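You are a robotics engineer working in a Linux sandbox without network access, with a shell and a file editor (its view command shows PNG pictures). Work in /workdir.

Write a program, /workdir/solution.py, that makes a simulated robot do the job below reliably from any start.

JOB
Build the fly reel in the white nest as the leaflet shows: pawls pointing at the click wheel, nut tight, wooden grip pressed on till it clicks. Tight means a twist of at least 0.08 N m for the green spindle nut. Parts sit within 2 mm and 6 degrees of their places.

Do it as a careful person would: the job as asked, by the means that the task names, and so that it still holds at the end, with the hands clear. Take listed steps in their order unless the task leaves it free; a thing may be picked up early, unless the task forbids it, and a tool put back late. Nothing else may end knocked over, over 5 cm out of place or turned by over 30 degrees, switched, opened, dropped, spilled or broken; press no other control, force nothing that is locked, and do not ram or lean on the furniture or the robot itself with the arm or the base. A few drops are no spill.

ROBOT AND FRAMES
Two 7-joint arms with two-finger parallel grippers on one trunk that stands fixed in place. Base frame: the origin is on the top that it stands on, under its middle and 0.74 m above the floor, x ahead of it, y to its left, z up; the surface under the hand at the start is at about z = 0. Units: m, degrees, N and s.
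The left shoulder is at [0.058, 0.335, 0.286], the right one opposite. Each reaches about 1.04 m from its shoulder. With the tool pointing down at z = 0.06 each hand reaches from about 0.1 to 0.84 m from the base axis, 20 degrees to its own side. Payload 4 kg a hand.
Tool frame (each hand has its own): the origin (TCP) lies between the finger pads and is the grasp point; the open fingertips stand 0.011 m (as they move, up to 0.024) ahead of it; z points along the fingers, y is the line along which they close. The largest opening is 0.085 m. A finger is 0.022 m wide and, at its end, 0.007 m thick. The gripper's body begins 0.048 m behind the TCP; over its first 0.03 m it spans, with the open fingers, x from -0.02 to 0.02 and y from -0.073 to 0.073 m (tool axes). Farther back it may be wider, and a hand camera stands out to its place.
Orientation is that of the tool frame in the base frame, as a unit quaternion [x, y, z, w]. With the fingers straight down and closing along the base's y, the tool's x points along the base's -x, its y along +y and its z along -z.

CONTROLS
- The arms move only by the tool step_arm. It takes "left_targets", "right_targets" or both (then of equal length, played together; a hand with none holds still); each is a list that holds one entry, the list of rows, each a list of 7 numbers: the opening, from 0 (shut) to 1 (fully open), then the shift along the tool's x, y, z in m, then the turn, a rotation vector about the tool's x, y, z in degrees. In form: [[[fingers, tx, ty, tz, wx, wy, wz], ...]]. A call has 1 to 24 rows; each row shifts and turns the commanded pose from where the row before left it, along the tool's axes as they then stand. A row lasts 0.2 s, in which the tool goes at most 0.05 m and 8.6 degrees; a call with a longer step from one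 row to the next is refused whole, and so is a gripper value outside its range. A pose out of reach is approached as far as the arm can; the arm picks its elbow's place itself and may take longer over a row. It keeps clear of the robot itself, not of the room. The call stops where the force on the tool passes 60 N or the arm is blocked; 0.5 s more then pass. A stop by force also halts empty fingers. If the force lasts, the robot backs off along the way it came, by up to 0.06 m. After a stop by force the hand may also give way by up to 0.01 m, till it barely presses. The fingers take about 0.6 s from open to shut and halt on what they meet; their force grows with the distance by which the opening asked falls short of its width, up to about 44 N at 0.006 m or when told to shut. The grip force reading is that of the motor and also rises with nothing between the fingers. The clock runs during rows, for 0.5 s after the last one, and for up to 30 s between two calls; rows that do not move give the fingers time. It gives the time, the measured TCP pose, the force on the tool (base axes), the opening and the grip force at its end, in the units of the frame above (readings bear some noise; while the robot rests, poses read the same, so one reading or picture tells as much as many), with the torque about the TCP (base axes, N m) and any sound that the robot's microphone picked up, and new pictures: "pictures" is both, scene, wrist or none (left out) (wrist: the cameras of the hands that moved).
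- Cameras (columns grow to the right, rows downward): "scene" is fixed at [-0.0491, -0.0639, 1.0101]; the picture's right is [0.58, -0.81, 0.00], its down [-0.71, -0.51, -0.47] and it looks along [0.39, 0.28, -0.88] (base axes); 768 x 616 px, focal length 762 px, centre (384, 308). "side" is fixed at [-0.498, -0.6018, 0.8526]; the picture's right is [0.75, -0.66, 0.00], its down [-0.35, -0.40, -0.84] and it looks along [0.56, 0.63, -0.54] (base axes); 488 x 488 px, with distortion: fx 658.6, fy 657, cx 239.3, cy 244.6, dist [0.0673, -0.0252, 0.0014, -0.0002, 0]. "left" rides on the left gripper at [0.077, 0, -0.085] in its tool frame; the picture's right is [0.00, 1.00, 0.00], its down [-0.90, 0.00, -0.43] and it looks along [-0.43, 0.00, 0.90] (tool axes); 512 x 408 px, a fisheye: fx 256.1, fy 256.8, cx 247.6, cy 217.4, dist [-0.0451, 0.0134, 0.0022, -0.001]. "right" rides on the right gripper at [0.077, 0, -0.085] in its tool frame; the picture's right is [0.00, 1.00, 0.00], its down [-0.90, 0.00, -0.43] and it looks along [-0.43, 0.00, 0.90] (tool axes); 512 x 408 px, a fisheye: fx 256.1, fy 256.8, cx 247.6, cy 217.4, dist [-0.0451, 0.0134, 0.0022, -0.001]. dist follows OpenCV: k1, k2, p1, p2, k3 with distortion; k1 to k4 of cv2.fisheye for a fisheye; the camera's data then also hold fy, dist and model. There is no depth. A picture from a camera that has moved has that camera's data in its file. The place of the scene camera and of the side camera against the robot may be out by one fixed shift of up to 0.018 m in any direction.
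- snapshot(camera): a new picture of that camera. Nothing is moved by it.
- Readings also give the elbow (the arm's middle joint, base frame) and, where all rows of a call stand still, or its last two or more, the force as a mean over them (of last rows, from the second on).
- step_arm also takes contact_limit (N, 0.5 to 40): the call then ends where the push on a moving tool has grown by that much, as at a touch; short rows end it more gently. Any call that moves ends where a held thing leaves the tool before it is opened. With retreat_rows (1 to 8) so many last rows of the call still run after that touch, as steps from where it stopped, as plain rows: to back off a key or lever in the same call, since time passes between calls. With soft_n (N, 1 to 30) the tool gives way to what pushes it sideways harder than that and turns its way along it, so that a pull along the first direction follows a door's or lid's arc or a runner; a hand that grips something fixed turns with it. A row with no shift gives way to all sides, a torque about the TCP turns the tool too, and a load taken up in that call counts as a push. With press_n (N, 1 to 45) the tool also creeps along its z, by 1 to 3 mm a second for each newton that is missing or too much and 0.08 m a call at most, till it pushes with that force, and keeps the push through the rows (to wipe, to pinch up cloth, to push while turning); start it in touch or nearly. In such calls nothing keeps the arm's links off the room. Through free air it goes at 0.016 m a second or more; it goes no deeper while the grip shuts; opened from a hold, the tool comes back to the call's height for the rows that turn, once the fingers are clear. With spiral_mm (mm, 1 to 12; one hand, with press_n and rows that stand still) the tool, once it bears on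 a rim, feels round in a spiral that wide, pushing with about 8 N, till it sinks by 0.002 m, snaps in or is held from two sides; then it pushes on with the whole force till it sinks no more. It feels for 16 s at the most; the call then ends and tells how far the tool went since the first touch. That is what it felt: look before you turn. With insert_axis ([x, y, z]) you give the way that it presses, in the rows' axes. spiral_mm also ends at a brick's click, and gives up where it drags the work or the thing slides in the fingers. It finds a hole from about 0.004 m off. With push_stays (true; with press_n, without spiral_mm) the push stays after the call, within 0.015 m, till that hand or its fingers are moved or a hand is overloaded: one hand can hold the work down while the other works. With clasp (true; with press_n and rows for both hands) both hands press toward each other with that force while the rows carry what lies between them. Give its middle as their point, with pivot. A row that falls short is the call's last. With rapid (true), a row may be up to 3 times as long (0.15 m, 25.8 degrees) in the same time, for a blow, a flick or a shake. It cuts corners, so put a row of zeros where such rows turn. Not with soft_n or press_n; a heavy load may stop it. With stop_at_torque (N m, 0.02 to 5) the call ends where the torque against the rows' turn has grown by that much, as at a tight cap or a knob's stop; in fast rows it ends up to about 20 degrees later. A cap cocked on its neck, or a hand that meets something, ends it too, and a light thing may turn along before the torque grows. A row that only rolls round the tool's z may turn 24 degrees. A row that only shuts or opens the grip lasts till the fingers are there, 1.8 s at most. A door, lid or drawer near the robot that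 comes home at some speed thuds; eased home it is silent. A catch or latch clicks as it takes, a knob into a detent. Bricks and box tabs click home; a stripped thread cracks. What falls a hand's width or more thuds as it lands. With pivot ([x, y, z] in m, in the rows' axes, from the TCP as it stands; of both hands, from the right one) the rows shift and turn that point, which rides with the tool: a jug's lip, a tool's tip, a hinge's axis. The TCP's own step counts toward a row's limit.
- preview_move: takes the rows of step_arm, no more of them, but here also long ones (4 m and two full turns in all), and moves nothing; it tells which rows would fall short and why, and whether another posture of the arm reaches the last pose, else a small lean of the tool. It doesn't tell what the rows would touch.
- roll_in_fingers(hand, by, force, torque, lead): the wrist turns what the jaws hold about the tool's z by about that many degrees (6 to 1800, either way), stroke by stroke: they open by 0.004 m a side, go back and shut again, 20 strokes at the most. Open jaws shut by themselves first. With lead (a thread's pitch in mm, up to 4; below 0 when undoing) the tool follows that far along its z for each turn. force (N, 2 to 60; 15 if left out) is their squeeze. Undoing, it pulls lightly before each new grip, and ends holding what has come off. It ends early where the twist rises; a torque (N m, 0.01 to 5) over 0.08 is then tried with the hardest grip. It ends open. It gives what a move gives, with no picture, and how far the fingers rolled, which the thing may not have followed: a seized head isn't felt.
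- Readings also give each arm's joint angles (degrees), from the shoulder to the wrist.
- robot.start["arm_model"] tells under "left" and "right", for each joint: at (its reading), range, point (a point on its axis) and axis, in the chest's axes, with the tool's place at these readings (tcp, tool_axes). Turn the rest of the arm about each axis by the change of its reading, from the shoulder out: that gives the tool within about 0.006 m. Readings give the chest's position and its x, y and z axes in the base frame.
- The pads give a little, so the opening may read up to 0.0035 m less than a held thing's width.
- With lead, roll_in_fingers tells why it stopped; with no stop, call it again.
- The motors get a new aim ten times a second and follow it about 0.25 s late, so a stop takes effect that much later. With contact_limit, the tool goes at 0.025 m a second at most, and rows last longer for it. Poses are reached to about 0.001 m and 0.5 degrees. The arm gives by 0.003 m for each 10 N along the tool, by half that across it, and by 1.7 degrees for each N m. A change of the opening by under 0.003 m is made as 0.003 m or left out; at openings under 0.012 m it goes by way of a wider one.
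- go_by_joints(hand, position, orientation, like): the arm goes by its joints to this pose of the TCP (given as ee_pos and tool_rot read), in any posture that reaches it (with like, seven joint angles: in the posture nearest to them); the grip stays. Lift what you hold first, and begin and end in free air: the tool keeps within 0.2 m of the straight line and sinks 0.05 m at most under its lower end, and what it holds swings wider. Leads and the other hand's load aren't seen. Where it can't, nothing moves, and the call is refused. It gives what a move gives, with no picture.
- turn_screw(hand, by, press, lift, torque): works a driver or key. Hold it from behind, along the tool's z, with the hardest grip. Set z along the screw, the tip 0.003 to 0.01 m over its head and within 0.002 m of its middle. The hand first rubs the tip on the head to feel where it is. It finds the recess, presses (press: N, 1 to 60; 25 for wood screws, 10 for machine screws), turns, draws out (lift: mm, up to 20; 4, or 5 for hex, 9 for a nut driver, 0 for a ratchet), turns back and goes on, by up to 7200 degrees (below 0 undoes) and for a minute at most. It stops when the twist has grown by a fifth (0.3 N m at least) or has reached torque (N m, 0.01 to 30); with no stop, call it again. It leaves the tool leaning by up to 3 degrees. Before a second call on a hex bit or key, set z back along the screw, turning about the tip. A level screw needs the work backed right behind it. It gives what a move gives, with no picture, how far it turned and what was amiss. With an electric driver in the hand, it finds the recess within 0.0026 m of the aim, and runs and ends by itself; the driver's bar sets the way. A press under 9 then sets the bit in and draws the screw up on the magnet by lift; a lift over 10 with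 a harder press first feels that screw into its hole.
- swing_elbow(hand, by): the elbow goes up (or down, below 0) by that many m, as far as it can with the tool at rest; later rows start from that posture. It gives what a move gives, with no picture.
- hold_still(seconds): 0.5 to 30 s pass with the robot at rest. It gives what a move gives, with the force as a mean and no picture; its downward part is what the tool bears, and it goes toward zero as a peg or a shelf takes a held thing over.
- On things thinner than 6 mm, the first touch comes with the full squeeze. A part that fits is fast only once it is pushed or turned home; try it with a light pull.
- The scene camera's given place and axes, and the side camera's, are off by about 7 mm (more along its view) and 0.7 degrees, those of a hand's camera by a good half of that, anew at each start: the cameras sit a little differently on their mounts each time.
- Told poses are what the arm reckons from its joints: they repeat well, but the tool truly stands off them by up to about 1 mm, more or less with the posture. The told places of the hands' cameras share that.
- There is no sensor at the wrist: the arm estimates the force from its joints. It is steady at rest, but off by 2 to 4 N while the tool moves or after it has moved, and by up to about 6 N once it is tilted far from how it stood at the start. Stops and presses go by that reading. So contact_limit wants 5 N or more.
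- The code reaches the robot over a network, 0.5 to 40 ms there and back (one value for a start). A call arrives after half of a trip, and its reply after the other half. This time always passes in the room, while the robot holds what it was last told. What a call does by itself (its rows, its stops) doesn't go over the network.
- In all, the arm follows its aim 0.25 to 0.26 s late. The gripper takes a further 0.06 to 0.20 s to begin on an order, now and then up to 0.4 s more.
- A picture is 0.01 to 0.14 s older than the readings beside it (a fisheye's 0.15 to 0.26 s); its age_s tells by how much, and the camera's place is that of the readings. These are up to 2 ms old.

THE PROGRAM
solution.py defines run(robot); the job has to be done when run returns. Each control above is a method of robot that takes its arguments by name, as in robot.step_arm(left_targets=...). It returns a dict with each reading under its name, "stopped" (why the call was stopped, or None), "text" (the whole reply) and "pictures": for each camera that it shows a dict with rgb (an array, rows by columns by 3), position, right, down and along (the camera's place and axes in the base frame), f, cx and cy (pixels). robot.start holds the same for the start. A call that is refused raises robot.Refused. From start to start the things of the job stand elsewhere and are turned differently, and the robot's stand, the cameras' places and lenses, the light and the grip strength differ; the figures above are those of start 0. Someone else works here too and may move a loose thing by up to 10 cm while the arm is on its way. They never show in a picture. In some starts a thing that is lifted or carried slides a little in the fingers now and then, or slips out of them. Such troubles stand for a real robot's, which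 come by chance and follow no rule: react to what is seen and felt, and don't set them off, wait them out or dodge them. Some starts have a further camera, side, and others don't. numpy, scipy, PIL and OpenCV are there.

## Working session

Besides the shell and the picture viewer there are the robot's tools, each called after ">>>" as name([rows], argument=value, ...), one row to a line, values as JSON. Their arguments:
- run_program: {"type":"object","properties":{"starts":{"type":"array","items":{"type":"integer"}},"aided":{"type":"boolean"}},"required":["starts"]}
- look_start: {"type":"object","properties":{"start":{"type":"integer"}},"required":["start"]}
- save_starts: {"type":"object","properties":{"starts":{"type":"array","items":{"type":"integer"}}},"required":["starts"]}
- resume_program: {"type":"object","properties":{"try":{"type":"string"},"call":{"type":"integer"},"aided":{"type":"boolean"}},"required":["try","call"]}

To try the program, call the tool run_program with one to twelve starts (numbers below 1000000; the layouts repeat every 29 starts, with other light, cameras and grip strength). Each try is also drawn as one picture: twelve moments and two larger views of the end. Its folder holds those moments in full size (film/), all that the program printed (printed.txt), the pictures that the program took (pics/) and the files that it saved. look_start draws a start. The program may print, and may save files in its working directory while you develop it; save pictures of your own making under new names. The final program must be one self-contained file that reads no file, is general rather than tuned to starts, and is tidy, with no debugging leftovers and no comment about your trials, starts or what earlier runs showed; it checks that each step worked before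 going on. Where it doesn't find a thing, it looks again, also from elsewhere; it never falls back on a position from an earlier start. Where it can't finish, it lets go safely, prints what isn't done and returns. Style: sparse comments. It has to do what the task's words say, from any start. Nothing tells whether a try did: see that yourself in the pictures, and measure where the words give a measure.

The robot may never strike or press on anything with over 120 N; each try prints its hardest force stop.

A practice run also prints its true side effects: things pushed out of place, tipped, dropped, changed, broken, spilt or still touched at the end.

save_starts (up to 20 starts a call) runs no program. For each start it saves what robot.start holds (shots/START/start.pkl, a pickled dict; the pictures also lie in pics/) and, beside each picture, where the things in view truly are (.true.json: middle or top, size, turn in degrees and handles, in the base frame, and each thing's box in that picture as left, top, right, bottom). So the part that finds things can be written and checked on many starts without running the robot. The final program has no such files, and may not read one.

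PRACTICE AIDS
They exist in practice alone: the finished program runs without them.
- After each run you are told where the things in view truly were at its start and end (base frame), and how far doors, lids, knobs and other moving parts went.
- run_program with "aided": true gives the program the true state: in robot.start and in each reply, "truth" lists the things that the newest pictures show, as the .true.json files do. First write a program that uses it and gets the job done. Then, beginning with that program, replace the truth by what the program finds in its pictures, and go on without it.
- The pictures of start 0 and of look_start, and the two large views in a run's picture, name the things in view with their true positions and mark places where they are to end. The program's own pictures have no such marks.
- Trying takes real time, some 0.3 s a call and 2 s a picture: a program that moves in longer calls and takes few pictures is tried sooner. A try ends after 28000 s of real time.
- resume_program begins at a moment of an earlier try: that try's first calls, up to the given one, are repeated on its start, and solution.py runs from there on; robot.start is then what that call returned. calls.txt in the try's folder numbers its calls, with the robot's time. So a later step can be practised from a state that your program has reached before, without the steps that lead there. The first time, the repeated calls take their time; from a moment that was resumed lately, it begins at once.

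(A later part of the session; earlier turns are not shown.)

```bash
cd /workdir && cat src/b_parts.py
```

```text
def ring(radius, *heights, at=(0, 0), n=32):
    """Circles round an upright axis; sizes in mm."""
    circle = np.array([toward(360 * k / n) for k in range(n)]) * radius + [*at, 0]
    return np.vstack([circle + UP * z for z in heights]) * MM


def block(xs, ys, zs):
    return np.array(list(itertools.product(xs, ys, zs))) * MM


def twice(cloud):
    return [cloud, cloud * [-1, -1, 1]]


@dataclass(eq=False)
class Kind:
    """A part: convex pieces, each with the colour mix in which it stands out, and how it is held."""
    name: str
    pieces: list
    radius: float = 0.0
    top: float = 0.0
    tint: tuple = None
    width: float = 0.0
    hold_z: float = 0.0
    hold_x: float = 0.0
    sides: tuple = tuple(range(0, 360, 15))
    turns: bool = False
    bulk: np.ndarray = None
    least: float = 0.3

    def __post_init__(self):
        if self.bulk is None:
            self.bulk = np.vstack([cloud[::3] for cloud, _ in self.pieces])
        self.extent = float(np.linalg.norm(self.bulk[:, :2], axis=1).max())


GREY = np.ones(3) / 120
GREEN = np.array([-0.5, 1, -0.5]) / 30
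BRONZE = np.array([1, 0, -1]) / 55
BRASS = np.array([0.5, 0.5, -1]) / 35
RED = np.array([1, -2, 1]) / 55
BLUE = np.array([0.6, -1.6, 1]) / 30
BROWN = np.array([1, -1, 0]) / 25 - GREY / 2
STEEL = np.array([1, -0.4, 0]) / 50

# Part axes: z up through the hole, x towards the foot, tip, blade, pin or wide end.
PAWL_PIN = np.array([0, -23.2, 0]) * MM
SPRING_POST = np.array([-22.3, -31.2, 0]) * MM
GRIP_PIN = np.array([38.2, 0, 0]) * MM
PIN_TIPS = [np.vstack([ring(r, z, at=at, n=12), ring(0.7, z + 1.1, at=at, n=12)]) for at, r, z in (
    (PAWL_PIN[:2] / MM, 1.85, 12), (SPRING_POST[:2] / MM, 1.85, 12), ((15.9, -28), 1.2, 10.4), ((15.9, -34.3), 1.2, 10.4))]
PAWL_TOP = np.vstack([ring(6, 8), block([10.3], [0], [8])])
GRIP_HALVES = [ring(6.15, 0, 13), np.vstack([ring(6.15, 13), ring(7.6, 22), ring(6, 24.3), ring(2, 25)])]
LAID = Pose(np.array([-12.5, 0, 6.1]) * MM, rot_y(86))

WEIGHT = ring(5.2, 25.2, 30, at=-GRIP_PIN[:2] / MM)
PIN = ring(2, 31, 39, at=GRIP_PIN[:2] / MM, n=12)
ALONG = (180, 165, 195, 0, 15, -15)

FRAME = Kind('frame', [(ring(50, 0, 10, n=72), GREEN), (ring(48.1, 9.8, n=72), -GREY), (ring(6.5, 4.1), STEEL),
                       (block([51, 62], [-5.5, 5.5], [0, 30]), GREEN)]
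             + [(pin, STEEL) for tip in PIN_TIPS for pin in twice(tip)],
             0.05, 0.01, (-0.54, 0.27), width=0.008, hold_z=0.033, turns=True, least=0.25,
             bulk=np.vstack([ring(50, 10, n=60), ring(2, 20, 40, 60, n=4), block([52], [-5, 5], [30]),
                             block([66], range(-35, 36, 7), [20, 38])] + [p[::4] for t in PIN_TIPS for p in twice(t)]))
WHEEL = Kind('click wheel', [(ring(11.4, 0, 7), BRONZE), (ring(11.4, 7), BRONZE), (ring(4.15, 7), -BRONZE)],
             0.012, 0.007, (0.33, 0.41), width=0.023, hold_z=0.0018)
PAWL = Kind('pawl', [(np.vstack([PAWL_TOP, PAWL_TOP * [1, 1, 0]]), RED), (PAWL_TOP, RED), (ring(2.2, 8), -RED)],
            0.006, 0.008, (0.8, 0.08), width=0.012, hold_z=0.004, sides=(180, 165, 195, 150, 210, 25, -25), turns=True)
SPRING = Kind('spring', [(ring(5.5, 0, 8), BLUE - GREY / 3), (ring(5.5, 8), BLUE), (ring(2.3, 8), -GREY),
                         (block([6, 42], [-0.8, 0.8], [0, 8]), BLUE - GREY / 3)],
              0.0055, 0.008, (-0.21, -0.38), width=0.011, hold_z=0.0045, sides=ALONG, turns=True,
              bulk=np.vstack([ring(5.5, 8, n=10), block(range(6, 43, 6), [0], [8])]))
BEARING = Kind('bearing', [(ring(7.9, 8), GREY), (ring(4.1, 8), -GREY)],
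               0.008, 0.008, (0.04, 0.05), width=0.016, hold_z=0.0018, least=0.5)
SPACER = Kind('spacer', [(ring(7, 0, 14), BRASS), (ring(7, 14), GREY), (ring(4.2, 14), -GREY)],
              0.007, 0.014, (0.12, 0.44), width=0.014, hold_z=0.003, least=0.4)
SPOOL = Kind('spool', [(ring(49, 25.2, n=72), GREY), (ring(4.1, 34.2), -GREY), (WEIGHT, BRASS),
                       (ring(5, 25.2, 27.4, at=GRIP_PIN[:2] / MM), BRASS)]
             + [(ring(3.5, 25.5, at=26 * toward(a)[:2], n=12), BRONZE - GREY) for a in range(15, 360, 30)],
             0.049, 0.025, width=0.023, hold_z=0.027, turns=True, least=0.4,
             bulk=np.vstack([ring(49, 12, 25, n=48), ring(11, 34, n=8), WEIGHT[::4], PIN[::3]]))
NUT = Kind('nut', [(np.vstack([ring(10.8, 0, 12), ring(5, 14.3)]), GREEN - GREY / 3)],
           0.011, 0.012, (-0.56, 0.29), width=0.0215, hold_z=0.003)
LYING_GRIP = Kind('grip', [(LAID @ half, BROWN) for half in GRIP_HALVES], 0.007, 0.008, (0.33, 0.17),
                  width=0.015, hold_z=0.0012, hold_x=0.0095, sides=ALONG, turns=True)
GRIP = Kind('grip', [(half, BROWN) for half in GRIP_HALVES], 0.0077, 0.02, (0.33, 0.17), width=0.015, hold_z=0.012)
RUSTY = Kind('rusty bearing', [(ring(11, 0, 11), BROWN), (ring(4, 11), -GREY)], 0.011, 0.011)


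class Outline:
    """The edges that a part at this pose would have in a picture."""

    def __init__(self, kind, view, pose):
        points, normals, mixes = [], [], []
        for cloud, mix in kind.pieces:
            corners = view.project(pose @ cloud).astype(np.float32)
            loop = cv2.convexHull(corners, returnPoints=False)[:, 0]
            loop = np.r_[loop, loop[0]]
            sides = np.diff(corners[loop], axis=0)
            lengths = np.linalg.norm(sides, axis=1) + 1e-9
            ends = np.cumsum(lengths)
            stops = np.linspace(0, ends[-1], int(np.clip(ends[-1] / 1.5, 8, 120)), endpoint=False)
            i = np.searchsorted(ends, stops, side='right')
            rest = ((ends[i] - stops) / lengths[i])[:, None]
            points.append(rest * cloud[loop[i]] + (1 - rest) * cloud[loop[i + 1]])
            normals.append(sides[i, ::-1] * [1, -1] / lengths[i, None])
            mixes.append(np.tile(mix, (len(stops), 1)))
        points = np.vstack(points)
        self.view, self.normals, self.mixes = view, np.vstack(normals), np.vstack(mixes)
        self.uv = view.project(pose @ points)
        self.seen = view.sees(pose @ points, 3)
        moves = [*np.eye(3), np.cross(UP, points) * math.radians(1)]
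        self.slopes = np.stack([(view.project(pose @ (points + 1e-4 * d)) - self.uv) / 1e-4 for d in moves])

    def support(self, moves, gap=1.0):
        """For each move (x, y, z, turn), how well the picture bears out each edge point."""
        uv = self.uv + np.tensordot(moves, self.slopes, 1)
        inner, outer = (cv2.remap(self.view.rgb, (uv + k * self.normals).astype(np.float32), None, cv2.INTER_LINEAR,
                                  borderMode=cv2.BORDER_REPLICATE) for k in (-gap, gap))
        return np.tanh(((inner - outer) * self.mixes).sum(-1)) * self.seen


def fit(kind, views, pose, span=0.003, swing=0.0, lift=0.0):
    """The pose near the given one whose outline fits the pictures best, and its score (1 at most)."""
    def best_move(start, moves, gap):
        outlines = [Outline(kind, view, start) for view in views]
        score = np.hstack([outline.support(moves, gap) for outline in outlines]).mean(1)
        move = moves[score.argmax()]
        return float(score.max()), start @ placed(move[:3], move[3])

    pixel = min(np.linalg.norm(view.pose.p - pose.p) / view.f[0] for view in views)
    step = min(1.5 * pixel, span)
    turn = min(12.0, math.degrees(2 * step / max(np.abs(cloud[:, :2]).max() for cloud, _ in kind.pieces)))
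    shifts = plan_grid(0, span, step).reshape(-1, 3)
    moves = np.c_[shifts, np.zeros(len(shifts))]
    count = math.ceil(swing / turn) if kind.turns else 0
    score, pose = max((best_move(pose @ placed([0, 0, 0], k * turn), moves, 1.6) for k in range(-count, count + 1)),
                      key=lambda found: found[0])
    five = np.linspace(-1, 1, 5)
    moves = np.array(list(itertools.product(five * step, five * step, five * lift if lift else [0],
                                            five * turn if kind.turns else [0])))
    for scale in (1, 0.4, 0.15):
        score, pose = best_move(pose, moves * scale, 1.0)
    return pose, score


def tints(rgb):
    return -np.diff(np.log(rgb + 8), axis=-1)


def peaks(image, least, apart):
    tops = (image > least) & (image >= cv2.dilate(image, disc(apart)))
    centres = cv2.connectedComponentsWithStats(tops.astype(np.uint8))[3][1:]
    return sorted(np.round(centres[:, ::-1]).astype(int).tolist(), key=lambda at: -image[tuple(at)])


def band(image, inner, outer):
    """The mean of the image over a ring round each pixel."""
    r = np.linalg.norm(plan_grid(0, math.ceil(outer), 1), axis=2)
    kernel = np.float32((r >= inner) & (r <= outer))
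    return cv2.filter2D(np.float32(image), -1, kernel / kernel.sum())


def spot(kind, view, centre, half):
    """Places round the centre where the picture has this part's colour and size."""
    grid = plan_grid(at_height(centre, centre[2] + kind.top), half, MM)
    rgb = view.sample(grid)
    tint, r = tints(rgb), kind.radius / MM
    if kind is BEARING:
        grey = np.log(rgb.mean(2) + 8)
        face = band(grey, 5, 7)
        likeness = np.minimum(face - band(grey, 0, 2.5), 5 * (face - band(grey, 9, 11)) + 0.2)
        likeness *= 2 * (band(np.linalg.norm(tint - kind.tint, axis=2), 5, 7) < 0.13)
    elif kind is SPOOL:
        holes = tint.sum(2) > 0.42
        likeness = 4 * (band(holes, 24, 28) - band(holes, 30, 35) - band(holes, 14, 21))
    else:
        alike = np.linalg.norm(tint - kind.tint, axis=2) < 0.05 + 0.27 * np.linalg.norm(kind.tint)
        likeness = band(alike, 0, r) - band(alike, r + 5, r + 8)
    return [grid[i, j] - UP * kind.top for i, j in peaks(likeness * view.sees(grid), 0.35, max(8, round(r)))[:12]]


def pin_side(view, pose):
    """The spool's pose with x to the grip pin and not to the counterweight."""
    brass = Kind('brass', [(PIN, BRASS), (WEIGHT, BRASS)])
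    return max((pose, pose @ placed([0, 0, 0], 180)), key=lambda turned: fit(brass, [view], turned, MM)[1])


@dataclass(eq=False)
class Part:
    kind: Kind
    pose: Pose
    score: float = 0.0


def identify(kind, view, p):
    """Fits a part of this kind, turned any way, to a spot of the picture."""
    if kind is SPOOL:
        centred = fit(kind, [view], placed(p), 0.004, 15)[0]
        pose = max((centred @ placed([0, 0, 0], a) for a in range(0, 180, 30)),
                   key=lambda turned: Outline(kind, view, turned).support(np.zeros((1, 4))).mean())
        return Part(kind, *fit(kind, [view], pin_side(view, pose), 0.002))
    if kind is FRAME:
        rivals = [Part(kind, *fit(kind, [view], fit(kind, [view], placed(p), 0.012)[0], 0.002, 180))]
    else:
        rivals = [Part(kind, *fit(kind, [view], placed(p), 0.007, 180))]
    if kind in (FRAME, LYING_GRIP):
        rivals.append(Part(kind, *fit(kind, [view], rivals[0].pose @ placed([0, 0, 0], 180), 0.002, 10)))
    if kind is LYING_GRIP:
        away = at_height(p - view.pose.p, 0) / (view.pose.p[2] - p[2])
        rivals += [Part(rival, *fit(rival, [view], placed(p - lift * away), 0.006))
                   for rival, lift in ((GRIP, 0.005), (RUSTY, 0.0))]
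    return max(rivals, key=lambda rival: rival.score)


def overlap(a, b):
    return (flat(a.pose.p - b.pose.p) < a.kind.radius + b.kind.radius - 0.003
            or np.linalg.norm((a.pose @ a.kind.bulk - b.pose.p)[:, :2], axis=1).min() < b.kind.radius - 0.001)
```

```bash
cd /workdir && cat src/c_cell.py
```

```text
def hand_boxes(opening):
    """Middles and half sizes of boxes round the fingers, their links, the body, the wrist and the camera."""
    w, tip = opening / 2, tip_reach(opening)
    spans = [((-0.02, 0.02), (-0.073, 0.073), (-0.08, -0.048)), ((-0.045, 0.045), (-0.045, 0.045), (-0.3, -0.075)),
             ((0.03, 0.1), (-0.03, 0.03), (-0.12, -0.07))]
    for s, (half, thick, back, front) in itertools.product((1, -1), (
            (0.011, 0.0075, 0.014, 0), (0.0135, 0.02, 0.04, 0.014), (0.02, 0.04, 0.072, 0.04))):
        spans.append(((-half, half), (s * w, s * (w + thick)), (tip - back, tip - front)))
    return np.mean(spans, axis=2), np.ptp(spans, axis=2) / 2


def surroundings():
    """Points on the nest's edge, the leaflets and the neighbouring kits, in the nest's axes."""
    along = range(-69, 70, 6)
    edge = [block(along, [-67, 67], [6]), block([-69, 69], along, [6])]
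    leaflets = [block([(160 if v < 330 else 115) + z / 2], [v], [z]) for v in range(-500, 501, 15) for z in range(0, 280, 15)]
    kits = [block(range(-240, 160, 15), range(-490, -410, 25), range(40, 201, 40)),
            block(range(-120, 130, 15), range(-400, -329, 14), [15]),
            block(range(-300, 120, 15), range(365, 500, 25), [25, 60])]
    return np.vstack(edge + leaflets + kits)

class Cell:
    """Both arms and what is known of the table."""

    def __init__(self, robot):
        self.robot = robot
        self.arms = [Arm(robot, 'right'), Arm(robot, 'left')]
        self.posts = [arm.shoulder for arm in self.arms] + [np.array([0.015, 0, 0])]
        self.nest = None
        self.parts = []
        self.built = []
        self.fixed = None

    def obstacles(self, but=None):
        return np.vstack([self.fixed] + [part.pose @ part.kind.bulk for part in self.parts + self.built if part is not but])

    def awkward(self, arm, pose, opening, points):
        """A cost that grows as the hand at this pose nears things or the end of the wrist's turn."""
        if arm.slack(pose) < 0:
            return math.inf
        near = pose.inv() @ points[np.linalg.norm(points - pose @ [0, 0, -0.1], axis=1) < 0.22]
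        middles, halves = hand_boxes(opening)
        gaps = np.linalg.norm(np.maximum(np.abs(near[:, None] - middles) - halves, 0), axis=2).min(0, initial=1.0)
        wanted = np.array([0.015] * 3 + [0.005, 0.007, 0.01] * 2)
        tight = np.maximum(1 - gaps / wanted, 0)
        strain = max(0, abs(arm.twist(pose)) - 135) / 15 + max(0, 0.05 - arm.slack(pose)) * 30
        return 5 * tight.max() + 20 * (gaps < 0.001).any() + strain

    def open_spot(self, arm, p):
        """The nearest place where the hand can turn right round."""
        spots = plan_grid(at_height(p, 0), 0.3, 0.01).reshape(-1, 3)
        reach = np.linalg.norm((spots - arm.shoulder)[:, :2], axis=1)
        good = (reach > 0.27) & (reach < 0.68) & (spots[:, 0] > 0.15)
        for post in self.posts:
            good &= np.linalg.norm((spots - post)[:, :2], axis=1) > 0.2
        if self.nest and p[2] < 0.3:
            u, v, _ = (self.nest.inv() @ spots).T
            good &= (u < 0.08) & (np.abs(v) < 0.27)
        cost = np.linalg.norm((spots - p)[:, :2], axis=1) + ~good
        return at_height(spots[cost.argmin()], p[2])

    def route(self, arm, goal, height=TRAVEL_Z, start=None):
        """Up, out into the open, round, and over to the goal."""
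        fresh = start is None
        start = start or arm.aim
        top = max(height, goal.p[2])
        way = [Pose(at_height(start.p, max(top, start.p[2])), start.R)]
        spot = at_height(self.open_spot(arm, way[0].p), way[0].p[2])
        way.append(Pose(spot, start.R))
        turns = arm.turning(way[-1], goal, fresh)
        if len(turns) == 1 and np.trace(start.R.T @ goal.R) > 2.9 and flat(goal.p - start.p) < 0.1:
            way.pop()
        else:
            way += turns
            entry = self.open_spot(arm, at_height(goal.p, top))
            middle = self.open_spot(arm, (spot + entry) / 2)
            way += [Pose(p, goal.R) for p in (middle, entry)]
        way += [Pose(at_height(goal.p, top), goal.R), goal]
        return [b for a, b in zip([start] + way, way)
                if b is goal or np.linalg.norm(a.p - b.p) > 0.002 or np.trace(a.R.T @ b.R) < 2.9999]

    def park(self, arm):
        if not arm.parked:
            outward = 62 * arm.sign
            goal = hand_pose(at_height(arm.shoulder + 0.38 * toward(outward), 0.36), outward + 90 * arm.sign)
            for _ in range(2):
                if arm.move(*self.route(arm, goal)):
                    break
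            arm.parked = True

    def use(self, arm):
        for other in self.arms:
            if other is not arm:
                self.park(other)
        if arm.parked:
            spot = np.array([0.33, 0.2 * arm.sign, 0.33])
            arm.move(*self.route(arm, hand_pose(spot, heading(spot - arm.shoulder) + 90 * arm.sign)))

    def look_from(self, arm, goal, height=TRAVEL_Z):
        if arm.slack(goal) < 0:
            return None
        way = self.route(arm, goal, height)
        return arm.look(*way) if arm.can_follow(way) else None

    def seek_nest(self):
        for arm, y in itertools.product(self.arms, (0.12, -0.05, 0.25)):
            self.use(arm)
            view = self.look_from(arm, hand_pose([0.33, y, 0.3], 180))
            self.nest = view and find_nest(view)
            if self.nest:
                return
        raise Trouble('the white nest was not found')

    def calibrate(self, arm):
        self.use(arm)
        spot = self.open_spot(arm, at_height(self.nest.p, 0.1))
        ahead = heading(spot - arm.shoulder)
        views = []
        for extra in (0.0, 0.05):
            for twist, z, lean in ((140, 0.1, 0), (70, 0.16, 0), (0, 0.1, 0), (-70, 0.1, -20), (-140, 0.1, 0)):
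                view = self.look_from(arm, hand_pose(at_height(spot, z + extra), ahead - arm.sign * twist, lean), z)
                views += [view] if view else []
            fits = [fit_mount(views, placed(self.nest.p, self.nest.yaw + k)) for k in (0, 90)]
            fits = [fit for fit in fits if fit]
            if fits and min(fit[2] for fit in fits) < 0.7:
                break
        else:
            raise Trouble(f'the {arm.side} camera could not be set on the nest')
        arm.fix, nest, _ = min(fits, key=lambda fit: fit[2])
        for view in views:
            view.pose = nudged(view.told, arm.fix)
        arm.nest = max((placed(nest.p, wrap(nest.yaw + k)) for k in (0, 180)), key=lambda n: peg_shade(views, n))
        face = arm.nest @ plan_grid(UP * PLATE_TOP, 0.04, 0.004)
        white = np.median([np.median(view.sample(face), axis=(0, 1)) for view in views], axis=0)
        arm.gains = np.array([200.0, 200.0, 190.0]) / white
        self.nest = arm.nest
        columns = [ring(55, *range(20, 360, 20), at=post[:2] / MM, n=20) for post in self.posts]
        self.fixed = np.vstack([self.nest @ surroundings()] + columns)
        print(arm.side, 'fix', arm.fix[:3] * 1000, np.degrees(arm.fix[3:]), 'nest', arm.nest.p, arm.nest.yaw, min(f[2] for f in fits), len(views))  # dev

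    def look_over(self, arm, p, height=0.22, lean=0.0, azimuths=(180, 140, 220, 90, 270)):
        self.use(arm)
        arm.opening = 0.085
        for az in azimuths:
            goal = hand_pose(at_height(p, height), az, lean)
            view = abs(arm.twist(goal)) < 160 and self.look_from(arm, goal, height)
            if view:
                return view
        return None

    def overviews(self, arm, **options):
        for v, u in ((-0.2, 0.07), (-0.2, -0.1), (0.0, -0.1), (0.0, 0.07), (0.2, 0.07), (0.2, -0.1)):
            p = self.nest @ [u, v, 0]
            if (p[1] > 0.24) == (arm.side == 'left'):
                p[0] = max(p[0], 0.3 if arm.side == 'left' else 0.25)
                view = self.look_over(arm, p, lean=0 if u > 0 else -20, **options)
                if view:
                    yield view

    def may_lie_at(self, p, kind):
        u, v, _ = self.nest.inv() @ p
        on_nest = abs(u) < 0.068 and abs(v) < 0.066
        return (u < 0.165 and abs(v) < 0.39 and (kind is FRAME or not on_nest)
                and min(flat(p - post) for post in self.posts) > 0.055)

    def sightings(self, kind, view, centre, half):
        kind = LYING_GRIP if kind is GRIP else kind
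        spots = [p for p in spot(kind, view, at_height(centre, 0), half) if self.may_lie_at(p, kind)]
        found = [identify(kind, view, p) for p in spots]
        return [part for part in found if part.kind is not RUSTY and part.score > part.kind.least]

    def take_stock(self, views, needed):
        """Picks the best sighting for each part that is needed."""
        self.parts = []
        for kind in sorted(dict.fromkeys(needed), key=lambda kind: -kind.radius):
            found = [part for view in views for part in self.sightings(kind, view, view.pose.p, 0.26)]
            chosen = []
            for part in sorted(found, key=lambda part: 0.3 * (abs((self.nest.inv() @ part.pose.p)[1]) > 0.315) - part.score):
                if len(chosen) < needed.count(kind) and not any(overlap(other, part) for other in self.parts + chosen):
                    chosen.append(part)
            self.parts += chosen
        for part in self.parts:  # dev
            print('stock', part.kind.name, part.pose.p[:2], round(part.pose.yaw), round(part.score, 2))  # dev
        return len(self.parts) == len(needed)

    def find_again(self, part, view):
        """Updates the part's pose from a picture, also if it has been moved; tells whether it was seen."""
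        there = Part(part.kind, *fit(part.kind, [view], part.pose, 0.004, 12))
        found = [there] if there.score > part.kind.least + 0.1 else []
        if not found or part.kind in (FRAME, SPOOL, LYING_GRIP):
            found += self.sightings(part.kind, view, part.pose.p, 0.012 if found else 0.14)
        others = [other for other in self.parts + self.built if other is not part]
        found = [seen for seen in found if not any(overlap(other, seen) for other in others)]
        if found:
            best = max(found, key=lambda seen: seen.score - 2 * flat(seen.pose.p - part.pose.p))
            print('  seen', part.kind.name, (best.pose.p - part.pose.p)[:2] * 1000, round(wrap(best.pose.yaw - part.pose.yaw), 1), round(best.score, 2))  # dev
            part.kind, part.pose = best.kind, best.pose
        return bool(found)
```

```bash
cd /workdir && cat src/d_job.py src/dev_keep.py; cat kv.py tl.py
```

```text
ORDER = [FRAME, WHEEL, PAWL, PAWL, SPRING, SPRING, BEARING, SPACER, BEARING, SPOOL, NUT, LYING_GRIP]
SPINDLE_TOP = 60.6 * MM
PIN_TOP = 14 * MM
FLOOR = 4 * MM
TOUCH = 7


    """A part is not where or as it should be; the step starts over."""


def hold_pose(kind, side, lean):
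    """The hand's pose in the part's axes; a leaning hand takes it near the fingertips' low corner."""
    pose = hand_pose([0, 0, 0], side, lean)
    low = 1.0 if lean >= 0 else -1.0
    z = kind.hold_z if not lean or kind.hold_z > 0.01 else 0.0013
    corner = [kind.hold_x, 0, z] + low * toward(side) * max(0.011 * (1 - abs(lean) / 35), -0.002)
    return pose.shifted(corner - pose @ [0.011 * low, 0, tip_reach(kind.width)])


def raised(pose, by):
    return pose.shifted(UP * by)


def carry_height(kind):
    return TRAVEL_Z + max(0.0, kind.hold_z - 0.005)


class Job(Cell):
    def options(self, arm, part, targets, leans, sides):
        """Holds and targets for this arm, the handiest first."""
        kind, points = part.kind, self.obstacles(part)
        holds = [(hold_pose(kind, side, lean), abs(lean) / 15 + 0.1 * i * (len(kind.sides) < 24))
                 for lean in leans for i, side in enumerate(sides or kind.sides)]
        picks = [(extra + self.awkward(arm, part.pose @ hold, kind.width + 0.012, points), hold) for hold, extra in holds]
        found = []
        for cost, hold in sorted((pick for pick in picks if pick[0] < 20), key=lambda pick: pick[0])[:24]:
            twist = arm.twist(part.pose @ hold)
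            cost += 0.5 * arm.parked + abs(twist - arm.twist(arm.aim)) / 600
            puts = [self.awkward(arm, target @ hold, kind.width + 0.006, points) + abs(arm.twist(target @ hold) - twist) / 300
                    for target in targets]
            puts = [(cost + puts[i], targets[i]) for i in np.argsort(puts)[:3] if puts[i] < 20]
            found += [(puts[0][0], hold, [target for _, target in puts])] if puts else []
        return sorted(found, key=lambda option: option[0])

    def plan(self, part, targets, leans, sides=None):
        """An arm, a hold and one of the targets such that the part can be both taken and put."""
        height = carry_height(part.kind)
        options = {arm: self.options(arm, part, targets, leans, sides) for arm in self.arms}
        for arm in sorted(filter(options.get, self.arms), key=lambda arm: options[arm][0][0]):
            self.use(arm)
            arm.opening = part.kind.width + 0.012
            for cost, hold, handy in options[arm]:
                pick = part.pose @ hold
                way = self.route(arm, pick, height)
                for target in handy if arm.can_follow(way) else []:
                    if arm.can_follow(way + self.route(arm, target @ hold, height, pick)):
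                        print('plan', part.kind.name, arm.side, np.round(hand_angles(pick)), np.round(hand_angles(target @ hold)), round(cost, 1))  # dev
                        return arm, hold, target
                print('  no way', part.kind.name, arm.side, np.round(hand_angles(pick)), round(cost, 1))  # dev
        return None

    def take(self, arm, part, hold):
        """Grips the part where it lies; gives its pose in the hand's axes."""
        kind, expected = part.kind, part.pose
        side = hand_angles(expected @ hold)[0]
        arm.opening = kind.width + 0.012
        above = expected @ hold
        way = self.route(arm, Pose(at_height(above.p, carry_height(kind)), above.R), carry_height(kind))
        for lift in (None, kind.bulk[:, 2].max() - kind.hold_z + 0.008):
            view = arm.look(*way) if lift is None else arm.look(raised(part.pose @ hold, lift))
            keep(view, 'take', part.kind, part.pose)  # dev
            if not self.find_again(part, view):
                self.search(part)
                raise Again('it was not where it had been seen')
            if not kind.turns:
                part.pose = placed(part.pose.p, side - hand_angles(hold)[0])
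            if part.kind is not kind or flat(part.pose.p - expected.p) > 0.008 or abs(wrap(part.pose.yaw - expected.yaw)) > 20:
                raise Again('it lay elsewhere')
        grasp = part.pose @ hold
        arm.move(grasp, step=0.004, contact_limit=TOUCH)
        print('  down', (arm.pose.p - grasp.p) * 1000, arm.reply['stopped'], arm.force)  # dev
        if arm.pose.p[2] > grasp.p[2] + 0.0015:
            raise Again('the fingers met something')
        arm.jaws(0.0, look=True)
        view = arm.view()
        part.pose, score = fit(kind, [view], part.pose, 0.003, 10)
        keep(view, 'closed', part.kind, part.pose)  # dev
        held = view.hand.inv() @ part.pose
        print('  closed', arm.width, round(score, 2), (hold @ held).p * 1000, round((hold @ held).yaw, 1))  # dev
        if not -0.004 < arm.width - kind.width < 0.002 or score < 0.08:
            raise Again('the fingers did not get it')
        return held

    def carry(self, arm, part, held, over):
        """Takes the held part to this pose and looks at how it sits in the fingers there."""
        height = carry_height(part.kind)
        arm.move(raised(arm.aim, 0.012), step=0.006)
        view = arm.look(*self.route(arm, over @ held.inv(), height))
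        pose, score = fit(part.kind, [view], view.hand @ held, 0.004, 10)
        keep(view, 'hover', part.kind, pose)  # dev
        now = view.hand.inv() @ pose
        slid = held.inv() @ now
        print('  carried', arm.width, round(score, 2), slid.p * 1000, round(slid.yaw, 1), arm.reply['stopped'])  # dev
        if arm.width < part.kind.width - 0.005:
            self.search(part)
            raise Again('it slipped out of the fingers')
        return now, view

    def let_go(self, arm, part, rise):
        arm.ease()
        arm.jaws(part.kind.width + 0.006)
        return arm.look(raised(arm.aim, 0.01), raised(arm.aim, rise))

    def search(self, part):
        raise Trouble(f'the {part.kind.name} was lost')

    def free_spots(self, part, extent):
        """Poses on clear table in easy reach of the right arm."""
        points = self.obstacles(part)
        points = points[points[:, 2] < 0.07, :2]
        spots = self.nest @ block(range(-200, 101, 15), range(-270, 271, 15), [0])
        room = cKDTree(points).query(spots[:, :2])[0] - extent
        reach = np.linalg.norm((spots - self.arms[0].shoulder)[:, :2], axis=1)
        good = (room > 0.012) & (reach > 0.3) & (reach < 0.68) & (np.abs(self.nest.inv() @ spots).max(1) > 0.07)
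        for post in self.posts:
            good &= np.linalg.norm((spots - post)[:, :2], axis=1) > 0.19
        cost = np.linalg.norm(spots - part.pose.p, axis=1) + np.linalg.norm(spots - self.nest.p, axis=1) - 5 * np.minimum(room, 0.045)
        chosen = []
        for p in spots[good][cost[good].argsort()]:
            if len(chosen) < 4 and all(flat(p - other) > 0.05 for other in chosen):
                chosen.append(p)
        return [placed(p, yaw) for p in chosen for yaw in range(0, 360, 30)]

    def shift(self, part, plan):
        arm, hold, target = plan
        held, _ = self.carry(arm, part, self.take(arm, part, hold), raised(target, 0.012))
        arm.move(raised(target @ held.inv(), -0.002), step=0.003, contact_limit=5)
        print('  set down', ((arm.pose @ held).p - target.p) * 1000, bool(arm.reply['stopped']))  # dev
        part.pose = target
        return arm

    def fetch(self, part, targets):
        """Brings a part that lies awkwardly to a clear spot."""
        plan = self.plan(part, targets, (0, -15, 15, -30, 30))
        if not plan:
            raise Trouble(f'the {part.kind.name} lies out of reach')
        arm = self.shift(part, plan)
        self.find_again(part, self.let_go(arm, part, 0.04))

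    def pick_for(self, part, targets, leans=(0,)):
        plan = self.plan(part, targets, leans)
        if not plan:
            self.fetch(part, self.free_spots(part, part.kind.extent))
            raise Again('it had to be moved first')
        arm, hold, target = plan
        return arm, self.take(arm, part, hold), target

    def see_frame(self, view):
        frame = self.built[0]
        pose, score = fit(FRAME, [view], frame.pose, 0.003, 2, 0.001)
        keep(view, 'frame', FRAME, pose)  # dev
        print('  frame', (frame.pose.inv() @ pose).p * 1000, round(pose.yaw - frame.pose.yaw, 2), round(score, 2))  # dev
        return pose

    def lower(self, arm, goal, entry):
        """Down to the goal till it touches; gives how far above the goal the hand stopped."""
        near = raised(goal, entry + 0.003)
        arm.move(near, step=0.005, rest=1)
        print('  lag', (arm.pose.p - near.p) * 1000)  # dev
        arm.move(goal, step=0.003, contact_limit=TOUCH)
        print('  lowered', (arm.pose.p - goal.p) * 1000, bool(arm.reply['stopped']), arm.force, arm.reply.get('sound'))  # dev
        return arm.pose.p[2] - goal.p[2]

    def done(self, part, pose):
        part.pose = pose
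        self.parts.remove(part)
        self.built.append(part)

    def put_frame(self, part):
        arm, held, _ = self.pick_for(part, [self.nest @ placed(SEAT)], (0, -15, 15, -30, 30))
        seat = arm.nest @ placed(SEAT)
        held, view = self.carry(arm, part, held, raised(seat, 0.022))
        self.lower(arm, raised(seat @ held.inv(), -0.003), 0.012)
        view = self.let_go(arm, part, 0.05)
        self.done(part, seat)
        part.pose = self.see_frame(view)

    def put_on(self, part, places, top, drop):
        """Threads a part onto the spindle or a pin; places are in the frame's axes."""
        frame = self.built[0].pose
        arm, held, target = self.pick_for(part, [raised(frame @ place, max(drop, 0) + 0.001) for place in places])
        target = raised(target, -max(drop, 0) - 0.001)
        place = frame.inv() @ target
        entry = top - place.p[2]
        held, view = self.carry(arm, part, held, raised(target, entry + 0.012))
        target = self.see_frame(view) @ place
        self.lower(arm, raised(target @ held.inv(), drop), entry - drop)
        if part.kind is NUT:
            return arm, target
        view = self.let_go(arm, part, 0.07 - min(place.p[2], 0.04))
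        frame = self.see_frame(view)
        pose, score = fit(part.kind, [view], frame @ place, 0.002, 15)
        keep(view, 'placed', part.kind, pose)  # dev
        print('  placed', ((frame @ place).inv() @ pose).p * 1000, round(wrap(pose.yaw - (frame @ place).yaw), 1), round(score, 2))  # dev
        self.done(part, pose)
        return arm, place

    def stand_grip(self, part):
        spots = self.free_spots(part, part.kind.extent)
        upright = [spot_ @ LAID.inv() for spot_ in spots]
        plan = self.plan(part, upright, (-55,), (180,))
        if not plan:
            arm, points, hold = self.arms[0], self.obstacles(part), hold_pose(part.kind, 180, -55)
            handy = [s for s in spots if abs(abs(arm.twist(s @ hold)) - 90) < 35 and self.awkward(arm, s @ hold, 0.03, points) < 3]
            self.fetch(part, handy)
            raise Again('it had to be moved first')
        arm = self.shift(part, plan)
        part.kind, part.pose = GRIP, placed((part.pose @ LAID).p)
        self.find_again(part, self.let_go(arm, part, 0.04))

    def step(self, kind):
        part = min((part for part in self.parts if part.kind.name == kind.name), key=lambda part: flat(part.pose.p - self.nest.p))
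        around = lambda z: [placed([0, 0, z * MM], yaw) for yaw in range(0, 360, 15)]
        if kind is FRAME:
            self.put_frame(part)
        elif kind in (PAWL, SPRING):
            first = placed(PAWL_PIN + UP * FLOOR, 90) if kind is PAWL else placed(SPRING_POST + UP * FLOOR)
            frame = self.built[0].pose
            places = [p for p in (first, placed([0, 0, 0], 180) @ first)
                      if all(flat((frame @ p).p - b.pose.p) > 0.005 for b in self.built[1:])]
            self.put_on(part, places, PIN_TOP, 0.0045 if kind is PAWL else 0.002)
        elif kind is SPOOL:
            self.put_on(part, [placed([0, 0, 0.013], -90)], SPINDLE_TOP, -0.002)
        elif kind is NUT:
            arm, target = self.put_on(part, around(49), SPINDLE_TOP, 0)
            for k in range(4):
                reply = self.robot.roll_in_fingers(hand=arm.side, by=1080, force=15, torque=0.12, lead=1.0)
                arm.read(reply)
                arm.aim, arm.opening = arm.pose, arm.width
                print(reply['text'][:400], arm.pose.p, hand_angles(arm.pose))
            keep(self.let_go(arm, part, 0.04), 'nut', NUT, target)
            self.done(part, target)
        elif kind is LYING_GRIP:
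            if part.kind is LYING_GRIP:
                self.stand_grip(part)
                raise Again('it had to be stood up first')
            spool = self.built[-2].pose
            arm, held, target = self.pick_for(part, [spool @ placed(GRIP_PIN + UP * 0.0275, yaw) for yaw in range(0, 360, 15)])
            place = spool.inv() @ target
            held, view = self.carry(arm, part, held, raised(target, 0.024))
            spool2, score = fit(SPOOL, [view], spool, 0.003, 15, 0.001)
            keep(view, 'spool', SPOOL, spool2)
            print('  spool', (spool.inv() @ spool2).p * 1000, spool2.yaw - spool.yaw, score)
            goal = spool2 @ place @ held.inv()
            self.lower(arm, goal, 0.0125)
            arm.move(raised(goal, -0.012), step=0.002, contact_limit=40)
            print(arm.reply['text'], arm.pose.p - goal.p)
            keep(self.let_go(arm, part, 0.04), 'grip', GRIP, spool2 @ place)
        else:
            z = {WHEEL: 5.5, SPACER: 20.5, BEARING: 34.5 if any(b.kind is SPACER for b in self.built) else 12.5}[kind]
            self.put_on(part, around(z), SPINDLE_TOP, -0.002)

    def build(self):
        self.seek_nest()
        views = []
        for arm in self.arms:
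            self.calibrate(arm)
            views += self.overviews(arm)
        if not self.take_stock(views, ORDER):
            raise Trouble('not all parts were found')
        for kind in ORDER:
            for attempt in range(5):
                try:
                    self.step(kind)
                    break
                except Again as why:
                    print('AGAIN', kind.name, why)  # dev
            else:
                raise Trouble(f'the {kind.name} could not be fitted')


def run(robot):
    job = Job(robot)
    try:
        job.build()
    except Trouble as trouble:
        print('Not finished:', trouble)
    finally:  # dev
        pickle.dump(KEPT, open('kept.pkl', 'wb'))  # dev
    for arm in job.arms:
        job.park(arm)


import pickle
np.set_printoptions(precision=2, suppress=True, linewidth=200)
KEPT = []
def keep(v, tag, kind, pose):
    d = dict(v.__dict__); d['gains'] = np.ones(3); d['rgb'] = np.clip(v.rgb, 0, 255).astype(np.uint8)
    for k in ('told', 'pose', 'hand'): d[k] = (d[k].p, d[k].R)
    KEPT.append((tag, [n for n, k in globals().items() if k is kind][0], (pose.p, pose.R), d))
from dv import *
def kept(run):
    f=sorted(glob.glob(f'/workdir/runs/{run}*/kept.pkl'))[-1]
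    return [(tag,getattr(S,k),S.Pose(*p),mkview(d)) for tag,k,p,d in pickle.load(open(f,'rb'))]
if __name__=='__main__':
    K=kept(sys.argv[1]); a=int(sys.argv[2]) if len(sys.argv)>2 else 0; b=int(sys.argv[3]) if len(sys.argv)>3 else a+30
    tags=sys.argv[4].split(',') if len(sys.argv)>4 else None
    ims=[]
    for i,(tag,k,p,v) in enumerate(K):
        if a<=i<b and (not tags or tag in tags):
            ims.append(draw(k,v,p,*((240,1) if k.radius>0.02 else (120,2) if k is S.SPRING else (80,3)),f'{i} {tag} {k.name}'))
    print(len(K)); save('a',tile(ims,6))
import json,glob
def truth(s):
    out=[]
    for f in glob.glob(f'/workdir/shots/{s}/pics/*.true.json'):
        for t in json.load(open(f))['things']:
            if not any(o['name']==t['name'] and o['centre']==t['centre'] for o in out): out.append(t)
    return out
```

```bash
cd /workdir && cat dv.py; ls runs | tail -20; tail -60 runs/012_start31/printed.txt; cat runs/012_start31/calls.txt | tail -30 | cut -c1-260
```

```text
import sys, pickle, glob, os
sys.path.insert(0,'/workdir')
import numpy as np, cv2
np.set_printoptions(precision=4, suppress=True, linewidth=200)
from tl import truth
import types
S=types.ModuleType('S'); sys.modules['S']=S
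for f in sorted(glob.glob('/workdir/src/[a-c]_*.py')):
    exec(compile(open(f).read(),f,'exec'),S.__dict__)
def mkview(d):
    v=S.View.__new__(S.View); v.__dict__.update(d)
    v.rgb=d['rgb'].astype(np.float32)*np.float32(d['gains'])
    for k in ('told','pose','hand'): setattr(v,k,S.Pose(*d[k]))
    return v
def survey(s):
    f=sorted(glob.glob(f'/workdir/runs/*_start{s}/survey.pkl'))[-1]
    d=pickle.load(open(f,'rb'))
    return [mkview(v) for v in d['views']], S.placed(*d['nest'])
def save(name,rgb):
    cv2.imwrite('/workdir/v/'+name+'.png',np.clip(rgb,0,255).astype(np.uint8)[...,::-1])
def tile(ims,k):
    ims=list(ims); ims+=[ims[0]*0]*(-len(ims)%k)
    return np.vstack([np.hstack(ims[i:i+k]) for i in range(0,len(ims),k)])
FIX13={'left':np.r_[np.array([0.445,-0.842,1.51])/1000,np.radians([-0.109,-0.068,-0.227])],'right':np.r_[np.array([-1.479,-1.243,7.713])/1000,np.radians([0.184,0.579,-0.343])]}
def oldviews(run,tag):
    log=pickle.load(open(f'/workdir/runs/{run}/log.pkl','rb'))
    out=[]
    for side in ('left','right'):
        n=[e for e in log if e['side']==side and e['tag']=='nest']
        if not n: continue
        v=S.View(n[0]['pic'],FIX13[side],np.ones(3)); nest=S.find_nest(v)
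        g=np.array([200,200,190.])/np.median(v.sample(nest@S.plan_grid(S.UP*0.005,0.04,0.004)),axis=(0,1))
        for e in log:
            if e['tag']==tag and e['side']==side:
                v=S.View(e['pic'],FIX13[side],g); v.hand=S.Pose(e.get('cp'),e.get('cR')); out.append(v)
    return out
def draw(kind,v,pose,size=80,zoom=3,label=''):
    o=S.Outline(kind,v,pose); c=(o.uv.min(0)+o.uv.max(0))/2
    im=cv2.resize(cv2.getRectSubPix(v.rgb,(size,size),tuple(map(float,c))),None,fx=zoom,fy=zoom,interpolation=cv2.INTER_CUBIC)
    sup=o.support(np.zeros((1,4)))[0]
    for p,s in zip((o.uv-c+size/2)*zoom-0.5,sup):
        cv2.circle(im,tuple(np.round(p).astype(int).tolist()),0,(0,255,0) if s>0.3 else (255,255,0) if s>0 else (255,0,255),-1)
    im=np.clip(im,0,255).astype(np.uint8)
    cv2.putText(im,label,(2,12),0,0.42,(255,255,255),1)
    return im
KN={'fly reel frame':S.FRAME,'bronze click wheel':S.WHEEL,'red pawl':S.PAWL,'pawl spring':S.SPRING,'small spool bearing':S.BEARING,'brass bearing spacer':S.SPACER,'fly reel spool':S.SPOOL,'green spindle nut':S.NUT,'wooden grip':S.LYING_GRIP}
def tpose(t):
    c=S.at_height(t['centre'],0); y=t['yaw']; n=t['name']
    if n=='pawl spring': return S.placed(c-0.0183*S.toward(y+90),y+90)
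    if n=='red pawl': return S.placed(c+0.002*S.toward(y),y+180)
    if n=='wooden grip': return S.placed(c,y+180)
    if n=='fly reel frame': return S.placed(c-0.008*S.toward(y+90),y+90)
    return S.placed(c,y)
005_start13
006_start13
007_start25
007_start4
008_start29
008_start30
008_start31
008_start32
008_start34
008_start35
008_start36
008_start37
008_start38
008_start39
008_start40
008_start41
009_start31
010_start31
011_start31
012_start31
  seen frame [ 0.35 -0.21] 0.2 0.49
  down [-0.21 -0.48 -0.1 ] None [-1.2  1.   0.1]
  closed 0.0076 0.4 [-0.24  0.03  0.06] -0.2
  carried 0.0076 0.37 [-0.19  0.19  0.  ] -0.4 None
  lag [-0.96  0.02 -0.84]
  lowered [-0.66  0.12  3.06] True [-1.   0.4 -0.3] None
  frame [-0.15 -0.37  0.52] 0.28 0.49
plan click wheel right [-45.  -0.] [-65.  -0.] 0.0
  seen click wheel [0.24 0.36] 0.0 0.63
  seen click wheel [-0.5  -0.11] 0.0 0.43
  down [-0.3   0.44 -0.58] None [-0.5  0.9  0.7]
  closed 0.0219 0.32 [ 0.08 -0.55  0.69] 0.0
  carried 0.0219 0.49 [0.16 0.1  0.  ] 0.0 None
  frame [ 0.   -0.09  0.08] -0.16 0.4
  lag [ 0.25 -0.09 -0.29]
  lowered [-0.05 -0.09  1.71] True [-0.2  0.7  1.5] None
  frame [ 0.09 -0.14  0.25] 0.27 0.38
  placed [0.48 0.08 0.  ] 0.0 0.6
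plan pawl right [-37.  -0.] [85. -0.] 3.4
  seen pawl [ 0.57 -0.65] 0.0 0.65
  seen pawl [-0.19  0.36] 1.9 0.44
  down [-0.2   0.13 -0.4 ] None [-0.3  0.7 -0.4]
  closed 0.0119 0.17 [-0.5  -0.18  0.48] 2.5
  carried 0.0119 0.19 [ 0.35 -0.06  0.  ] 1.8 None
  frame [-0.13 -0.63 -0.05] 0.38 0.27
  lag [ 0.46  0.44 -0.1 ]
  lowered [-0.34  0.14  0.3 ] False [ 0.2  0.6 -0.2] None
  frame [-0.38 -0.38 -0.25] 0.29 0.31
  placed [-0.29  0.32  0.  ] -6.0 0.81
plan pawl left [-60.  -0.] [265.  -0.] 3.8
  seen pawl [0.51 0.29] 0.0 0.7
  seen pawl [ 0.06 -0.23] 0.7 0.42
  down [ 0.81  0.08 -0.3 ] None [ 0.3 -0.5 -1.2]
  closed 0.0119 0.21 [0.26 0.29 0.07] -1.2
  carried 0.0119 0.25 [ 0.29 -0.45  0.  ] 3.8 None
  frame [ 0.12  0.29 -0.45] 0.36 0.27
  lag [0.53 0.08 0.3 ]
  lowered [ 0.03 -0.02  0.5 ] False [ 0.8 -0.7 -1. ] None
  frame [ 0.45  0.33 -0.55] -0.17 0.32
  placed [-0.14 -0.31  0.  ] 3.3 0.81
plan spring right [103.  -0.] [10. -0.] 4.9
   SHORT [0.22 0.18 0.1 ] (102.65373993779093, -0.0) [ 0.28 -0.03  0.23] time_s: 259.8
left_ee_pos: [0.2443, 0.6634, 0.3587]
left_tool_rot: [0.244, 0.97, -0.001, 0.002]
left_wrist_force: [0.8, -0.5, -0.5]
left_moment: [0.04, 0.1, 0.18]
left_grip_width: 0.0175
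left_grip_force: 0.0
left_joint angles: [77.7, -11.7, 132.9, 87.9, 8.4, 84.3, -96.9]
left_elbow: [0.0589, 0.4121,
Not finished: the spring was lost
   SHORT [ 0.24 -0.67  0.36] (208.0, -0.0) [ 0.33 -0.16  0.36] time_s: 269.0
left_ee_pos: [0.2445, 0.6631, 0.3586]
left_tool_rot: [0.244, 0.97, -0.001, 0.001]
left_wrist_force: [0.6, -0.2, -0.4]
left_moment: [0.0, 0.06, 0.16]
left_grip_width: 0.0175
left_grip_force: 0.1
left_joint angles: [77.7, -11.6, 132.8, 87.9, 8.4, 84.3, -96.9]
left_elbow: [0.0589, 0.4121,
85 190.7 s step_arm
86 196.1 s step_arm
87 202.3 s step_arm
88 204.2 s step_arm
89 209.3 s step_arm
90 209.4 s preview_move
91 209.4 s preview_move
92 215.1 s step_arm
93 216.8 s step_arm
94 218.2 s step_arm
95 219.3 s step_arm
96 221.7 s step_arm
97 222.6 s step_arm
98 226.6 s step_arm
99 227.8 s step_arm
100 228.9 s step_arm
101 230.8 s step_arm
102 232.4 s step_arm
103 237.8 s step_arm
104 243.8 s step_arm
105 245.8 s step_arm
106 251.9 s step_arm
107 251.9 s preview_move
108 252.0 s preview_move
109 257.4 s step_arm
110 259.8 s step_arm
111 265.2 s step_arm
112 267.4 s step_arm
113 269.0 s step_arm
114 274.6 s step_arm
```

View /workdir/start0/pics/000_scene.png

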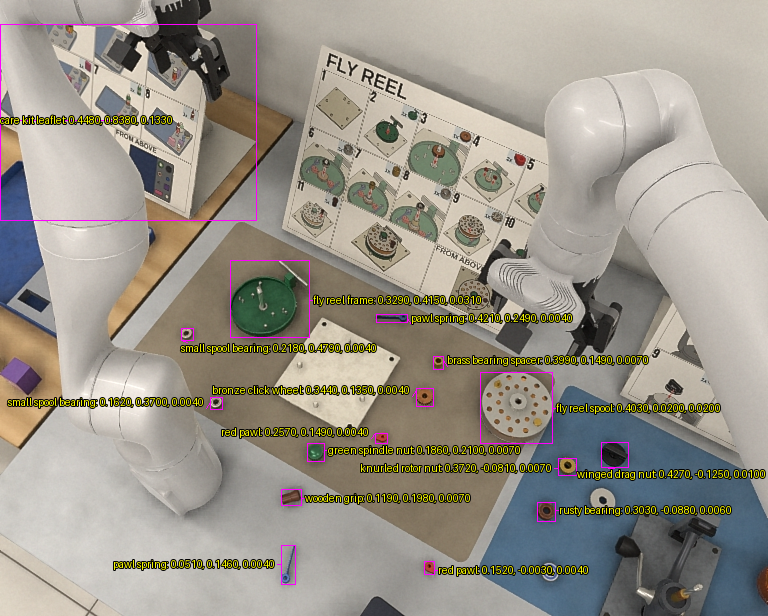

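```bash
cd /workdir && cat > solution.py <<'EOF'
def run(robot):
    s=robot.start
    print({k:v for k,v in s.items() if k.startswith('right') or k in('stopped',)})
    print(s['text'][-600:])
    print(s.get('arm_model',{}).get('right'))
EOF
head -5 runs/012_start31/calls.txt; ls runs/012_start31
```

```text
1 5.4 s step_arm
2 11.4 s step_arm
3 13.2 s step_arm
4 13.2 s preview_move
5 15.4 s step_arm
calls.txt
film
film.png
kept.pkl
pics
printed.txt
solution.py
```

>>> resume_program(try="012_start31", call=110)

```text
start 31: the program ran to its end; ended at 260 s after 0 calls; force stops 0; side effects: none; picture: runs/013_start31/film.png
truly, at the start (base frame, m): fly reel frame middle [0.31, 0.289, 0.031], turned 3.0 degrees; bronze click wheel middle [0.219, 0.065, 0.004], turned -128.0 degrees; red pawl middle [0.168, -0.001, 0.004], turned -35.0 degrees; pawl spring middle [0.219, 0.196, 0.004], turned -3.0 degrees; small spool bearing middle [0.269, -0.06, 0.004], turned 60.0 degrees; red pawl middle [0.19, -0.083, 0.004], turned -58.0 degrees; pawl spring middle [0.087, 0.042, 0.004], turned -175.0 degrees; small spool bearing middle [0.201, 0.142, 0.004], turned 52.0 degrees; brass bearing spacer middle [0.45, 0.272, 0.007], turned -21.0 degrees; fly reel spool middle [0.424, -0.068, 0.02], turned 67.0 degrees; green spindle nut middle [0.139, 0.084, 0.007], turned -92.0 degrees; wooden grip middle [0.266, 0.038, 0.007], turned -30.0 degrees; fly reel leaflet middle [0.627, 0.055, 0.133], turned -95.0 degrees; knurled rotor nut middle [0.362, -0.266, 0.007], turned -95.0 degrees; rusty bearing middle [0.292, -0.26, 0.006], turned -95.0 degrees; care kit case middle [0.358, 0.598, 0.012], turned -95.0 degrees
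truly, at the end (base frame, m): fly reel frame middle [0.362, 0.08, 0.037], turned -95.0 degrees; bronze click wheel middle [0.354, 0.081, 0.016], turned -149.0 degrees; red pawl middle [0.355, 0.101, 0.014], turned 80.0 degrees; pawl spring middle [0.219, 0.196, 0.004], turned -3.0 degrees; small spool bearing middle [0.269, -0.06, 0.004], turned 60.0 degrees; red pawl middle [0.352, 0.06, 0.014], turned -93.0 degrees; pawl spring middle [0.087, 0.042, 0.004], turned -175.0 degrees; small spool bearing middle [0.201, 0.142, 0.004], turned 52.0 degrees; brass bearing spacer middle [0.45, 0.272, 0.007], turned -21.0 degrees; fly reel spool middle [0.424, -0.068, 0.02], turned 67.0 degrees; green spindle nut middle [0.139, 0.084, 0.007], turned -92.0 degrees; wooden grip middle [0.266, 0.038, 0.007], turned -30.0 degrees; rusty bearing middle [0.292, -0.26, 0.006], turned -95.0 degrees; knurled rotor nut middle [0.362, -0.266, 0.007], turned -95.0 degrees; pink swab carton middle [0.178, 0.658, 0.031], turned -95.0 degrees; gear brush middle [0.19, 0.791, 0.045], turned -95.0 degrees
{'stopped': None, 'right_ee_pos': [0.2816, -0.0345, 0.233], 'right_tool_rot': [0.626, 0.78, 0.003, 0.001], 'right_wrist_force': [-0.3, -0.2, -1.2], 'right_moment': [0.09, -0.05, -0.05], 'right_grip_width': 0.0227, 'right_grip_force': 0.1, 'right_joint angles': [175.5, -35.8, 94.3, 108.1, 37.9, 72.8, 9.4], 'right_elbow': [0.3009, -0.337, 0.631], 'right hand out of reach, approached as far as the arm can': 'row 4 (row 4: joint 1 at its end (1 is at the shoulder); short by 0.029 m and 0.0 degrees)', "right joints allow a turn about the tool's z of": [190.0, -170.0]}
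.0345, 0.233]
right_tool_rot: [0.626, 0.78, 0.003, 0.001]
right_wrist_force: [-0.3, -0.2, -1.2]
right_moment: [0.09, -0.05, -0.05]
right_grip_width: 0.0227
right_grip_force: 0.1
right_joint angles: [175.5, -35.8, 94.3, 108.1, 37.9, 72.8, 9.4]
right_elbow: [0.3009, -0.337, 0.631]
right hand out of reach, approached as far as the arm can: row 4 (row 4: joint 1 at its end (1 is at the shoulder); short by 0.029 m and 0.0 degrees)
right joints allow a turn about the tool's z of: [190.0, -170.0]
chest position: [0.0002, -0.0001, 0.2858]
chest axes: [[1.0, 0.0, 0.0], [0.0, 1.0, 0.0], [0.0, 0.0, 1.0]]
{'at': [35.23, 17.29, -9.43, 88.81, 2.9, 74.14, 134.94], 'range': [[-175.0, 175.0], [-126.0, 126.0], [-175.0, 175.0], [2.0, 145.0], [-175.0, 175.0], [-117.0, 117.0], [-175.0, 175.0]], 'point': [[0.06, -0.33, -0.1283], [0.0631, -0.3344, 0.0], [0.1178, -0.3035, 0.2009], [0.1645, -0.2629, 0.4021], [0.3017, -0.1165, 0.3455], [0.3736, -0.0443, 0.3165], [0.3734, -0.0441, 0.1491]], 'axis': [[0.0, 0.0, 1.0], [-0.5768, 0.8169, 0.0], [-0.2427, -0.1714, -0.9548], [-0.6969, 0.7155, 0.0487], [-0.6797, -0.6806, 0.2733], [-0.7076, 0.7066, 0.0], [0.0, 0.0, 1.0]], 'slides': [False, False, False, False, False, False, False], 'tcp': [0.3734, -0.0441, 0.007], 'tool_axes': [[-1.0, 0.0003, 0.0], [0.0003, 1.0, 0.0], [0.0, 0.0, -1.0]]}
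```

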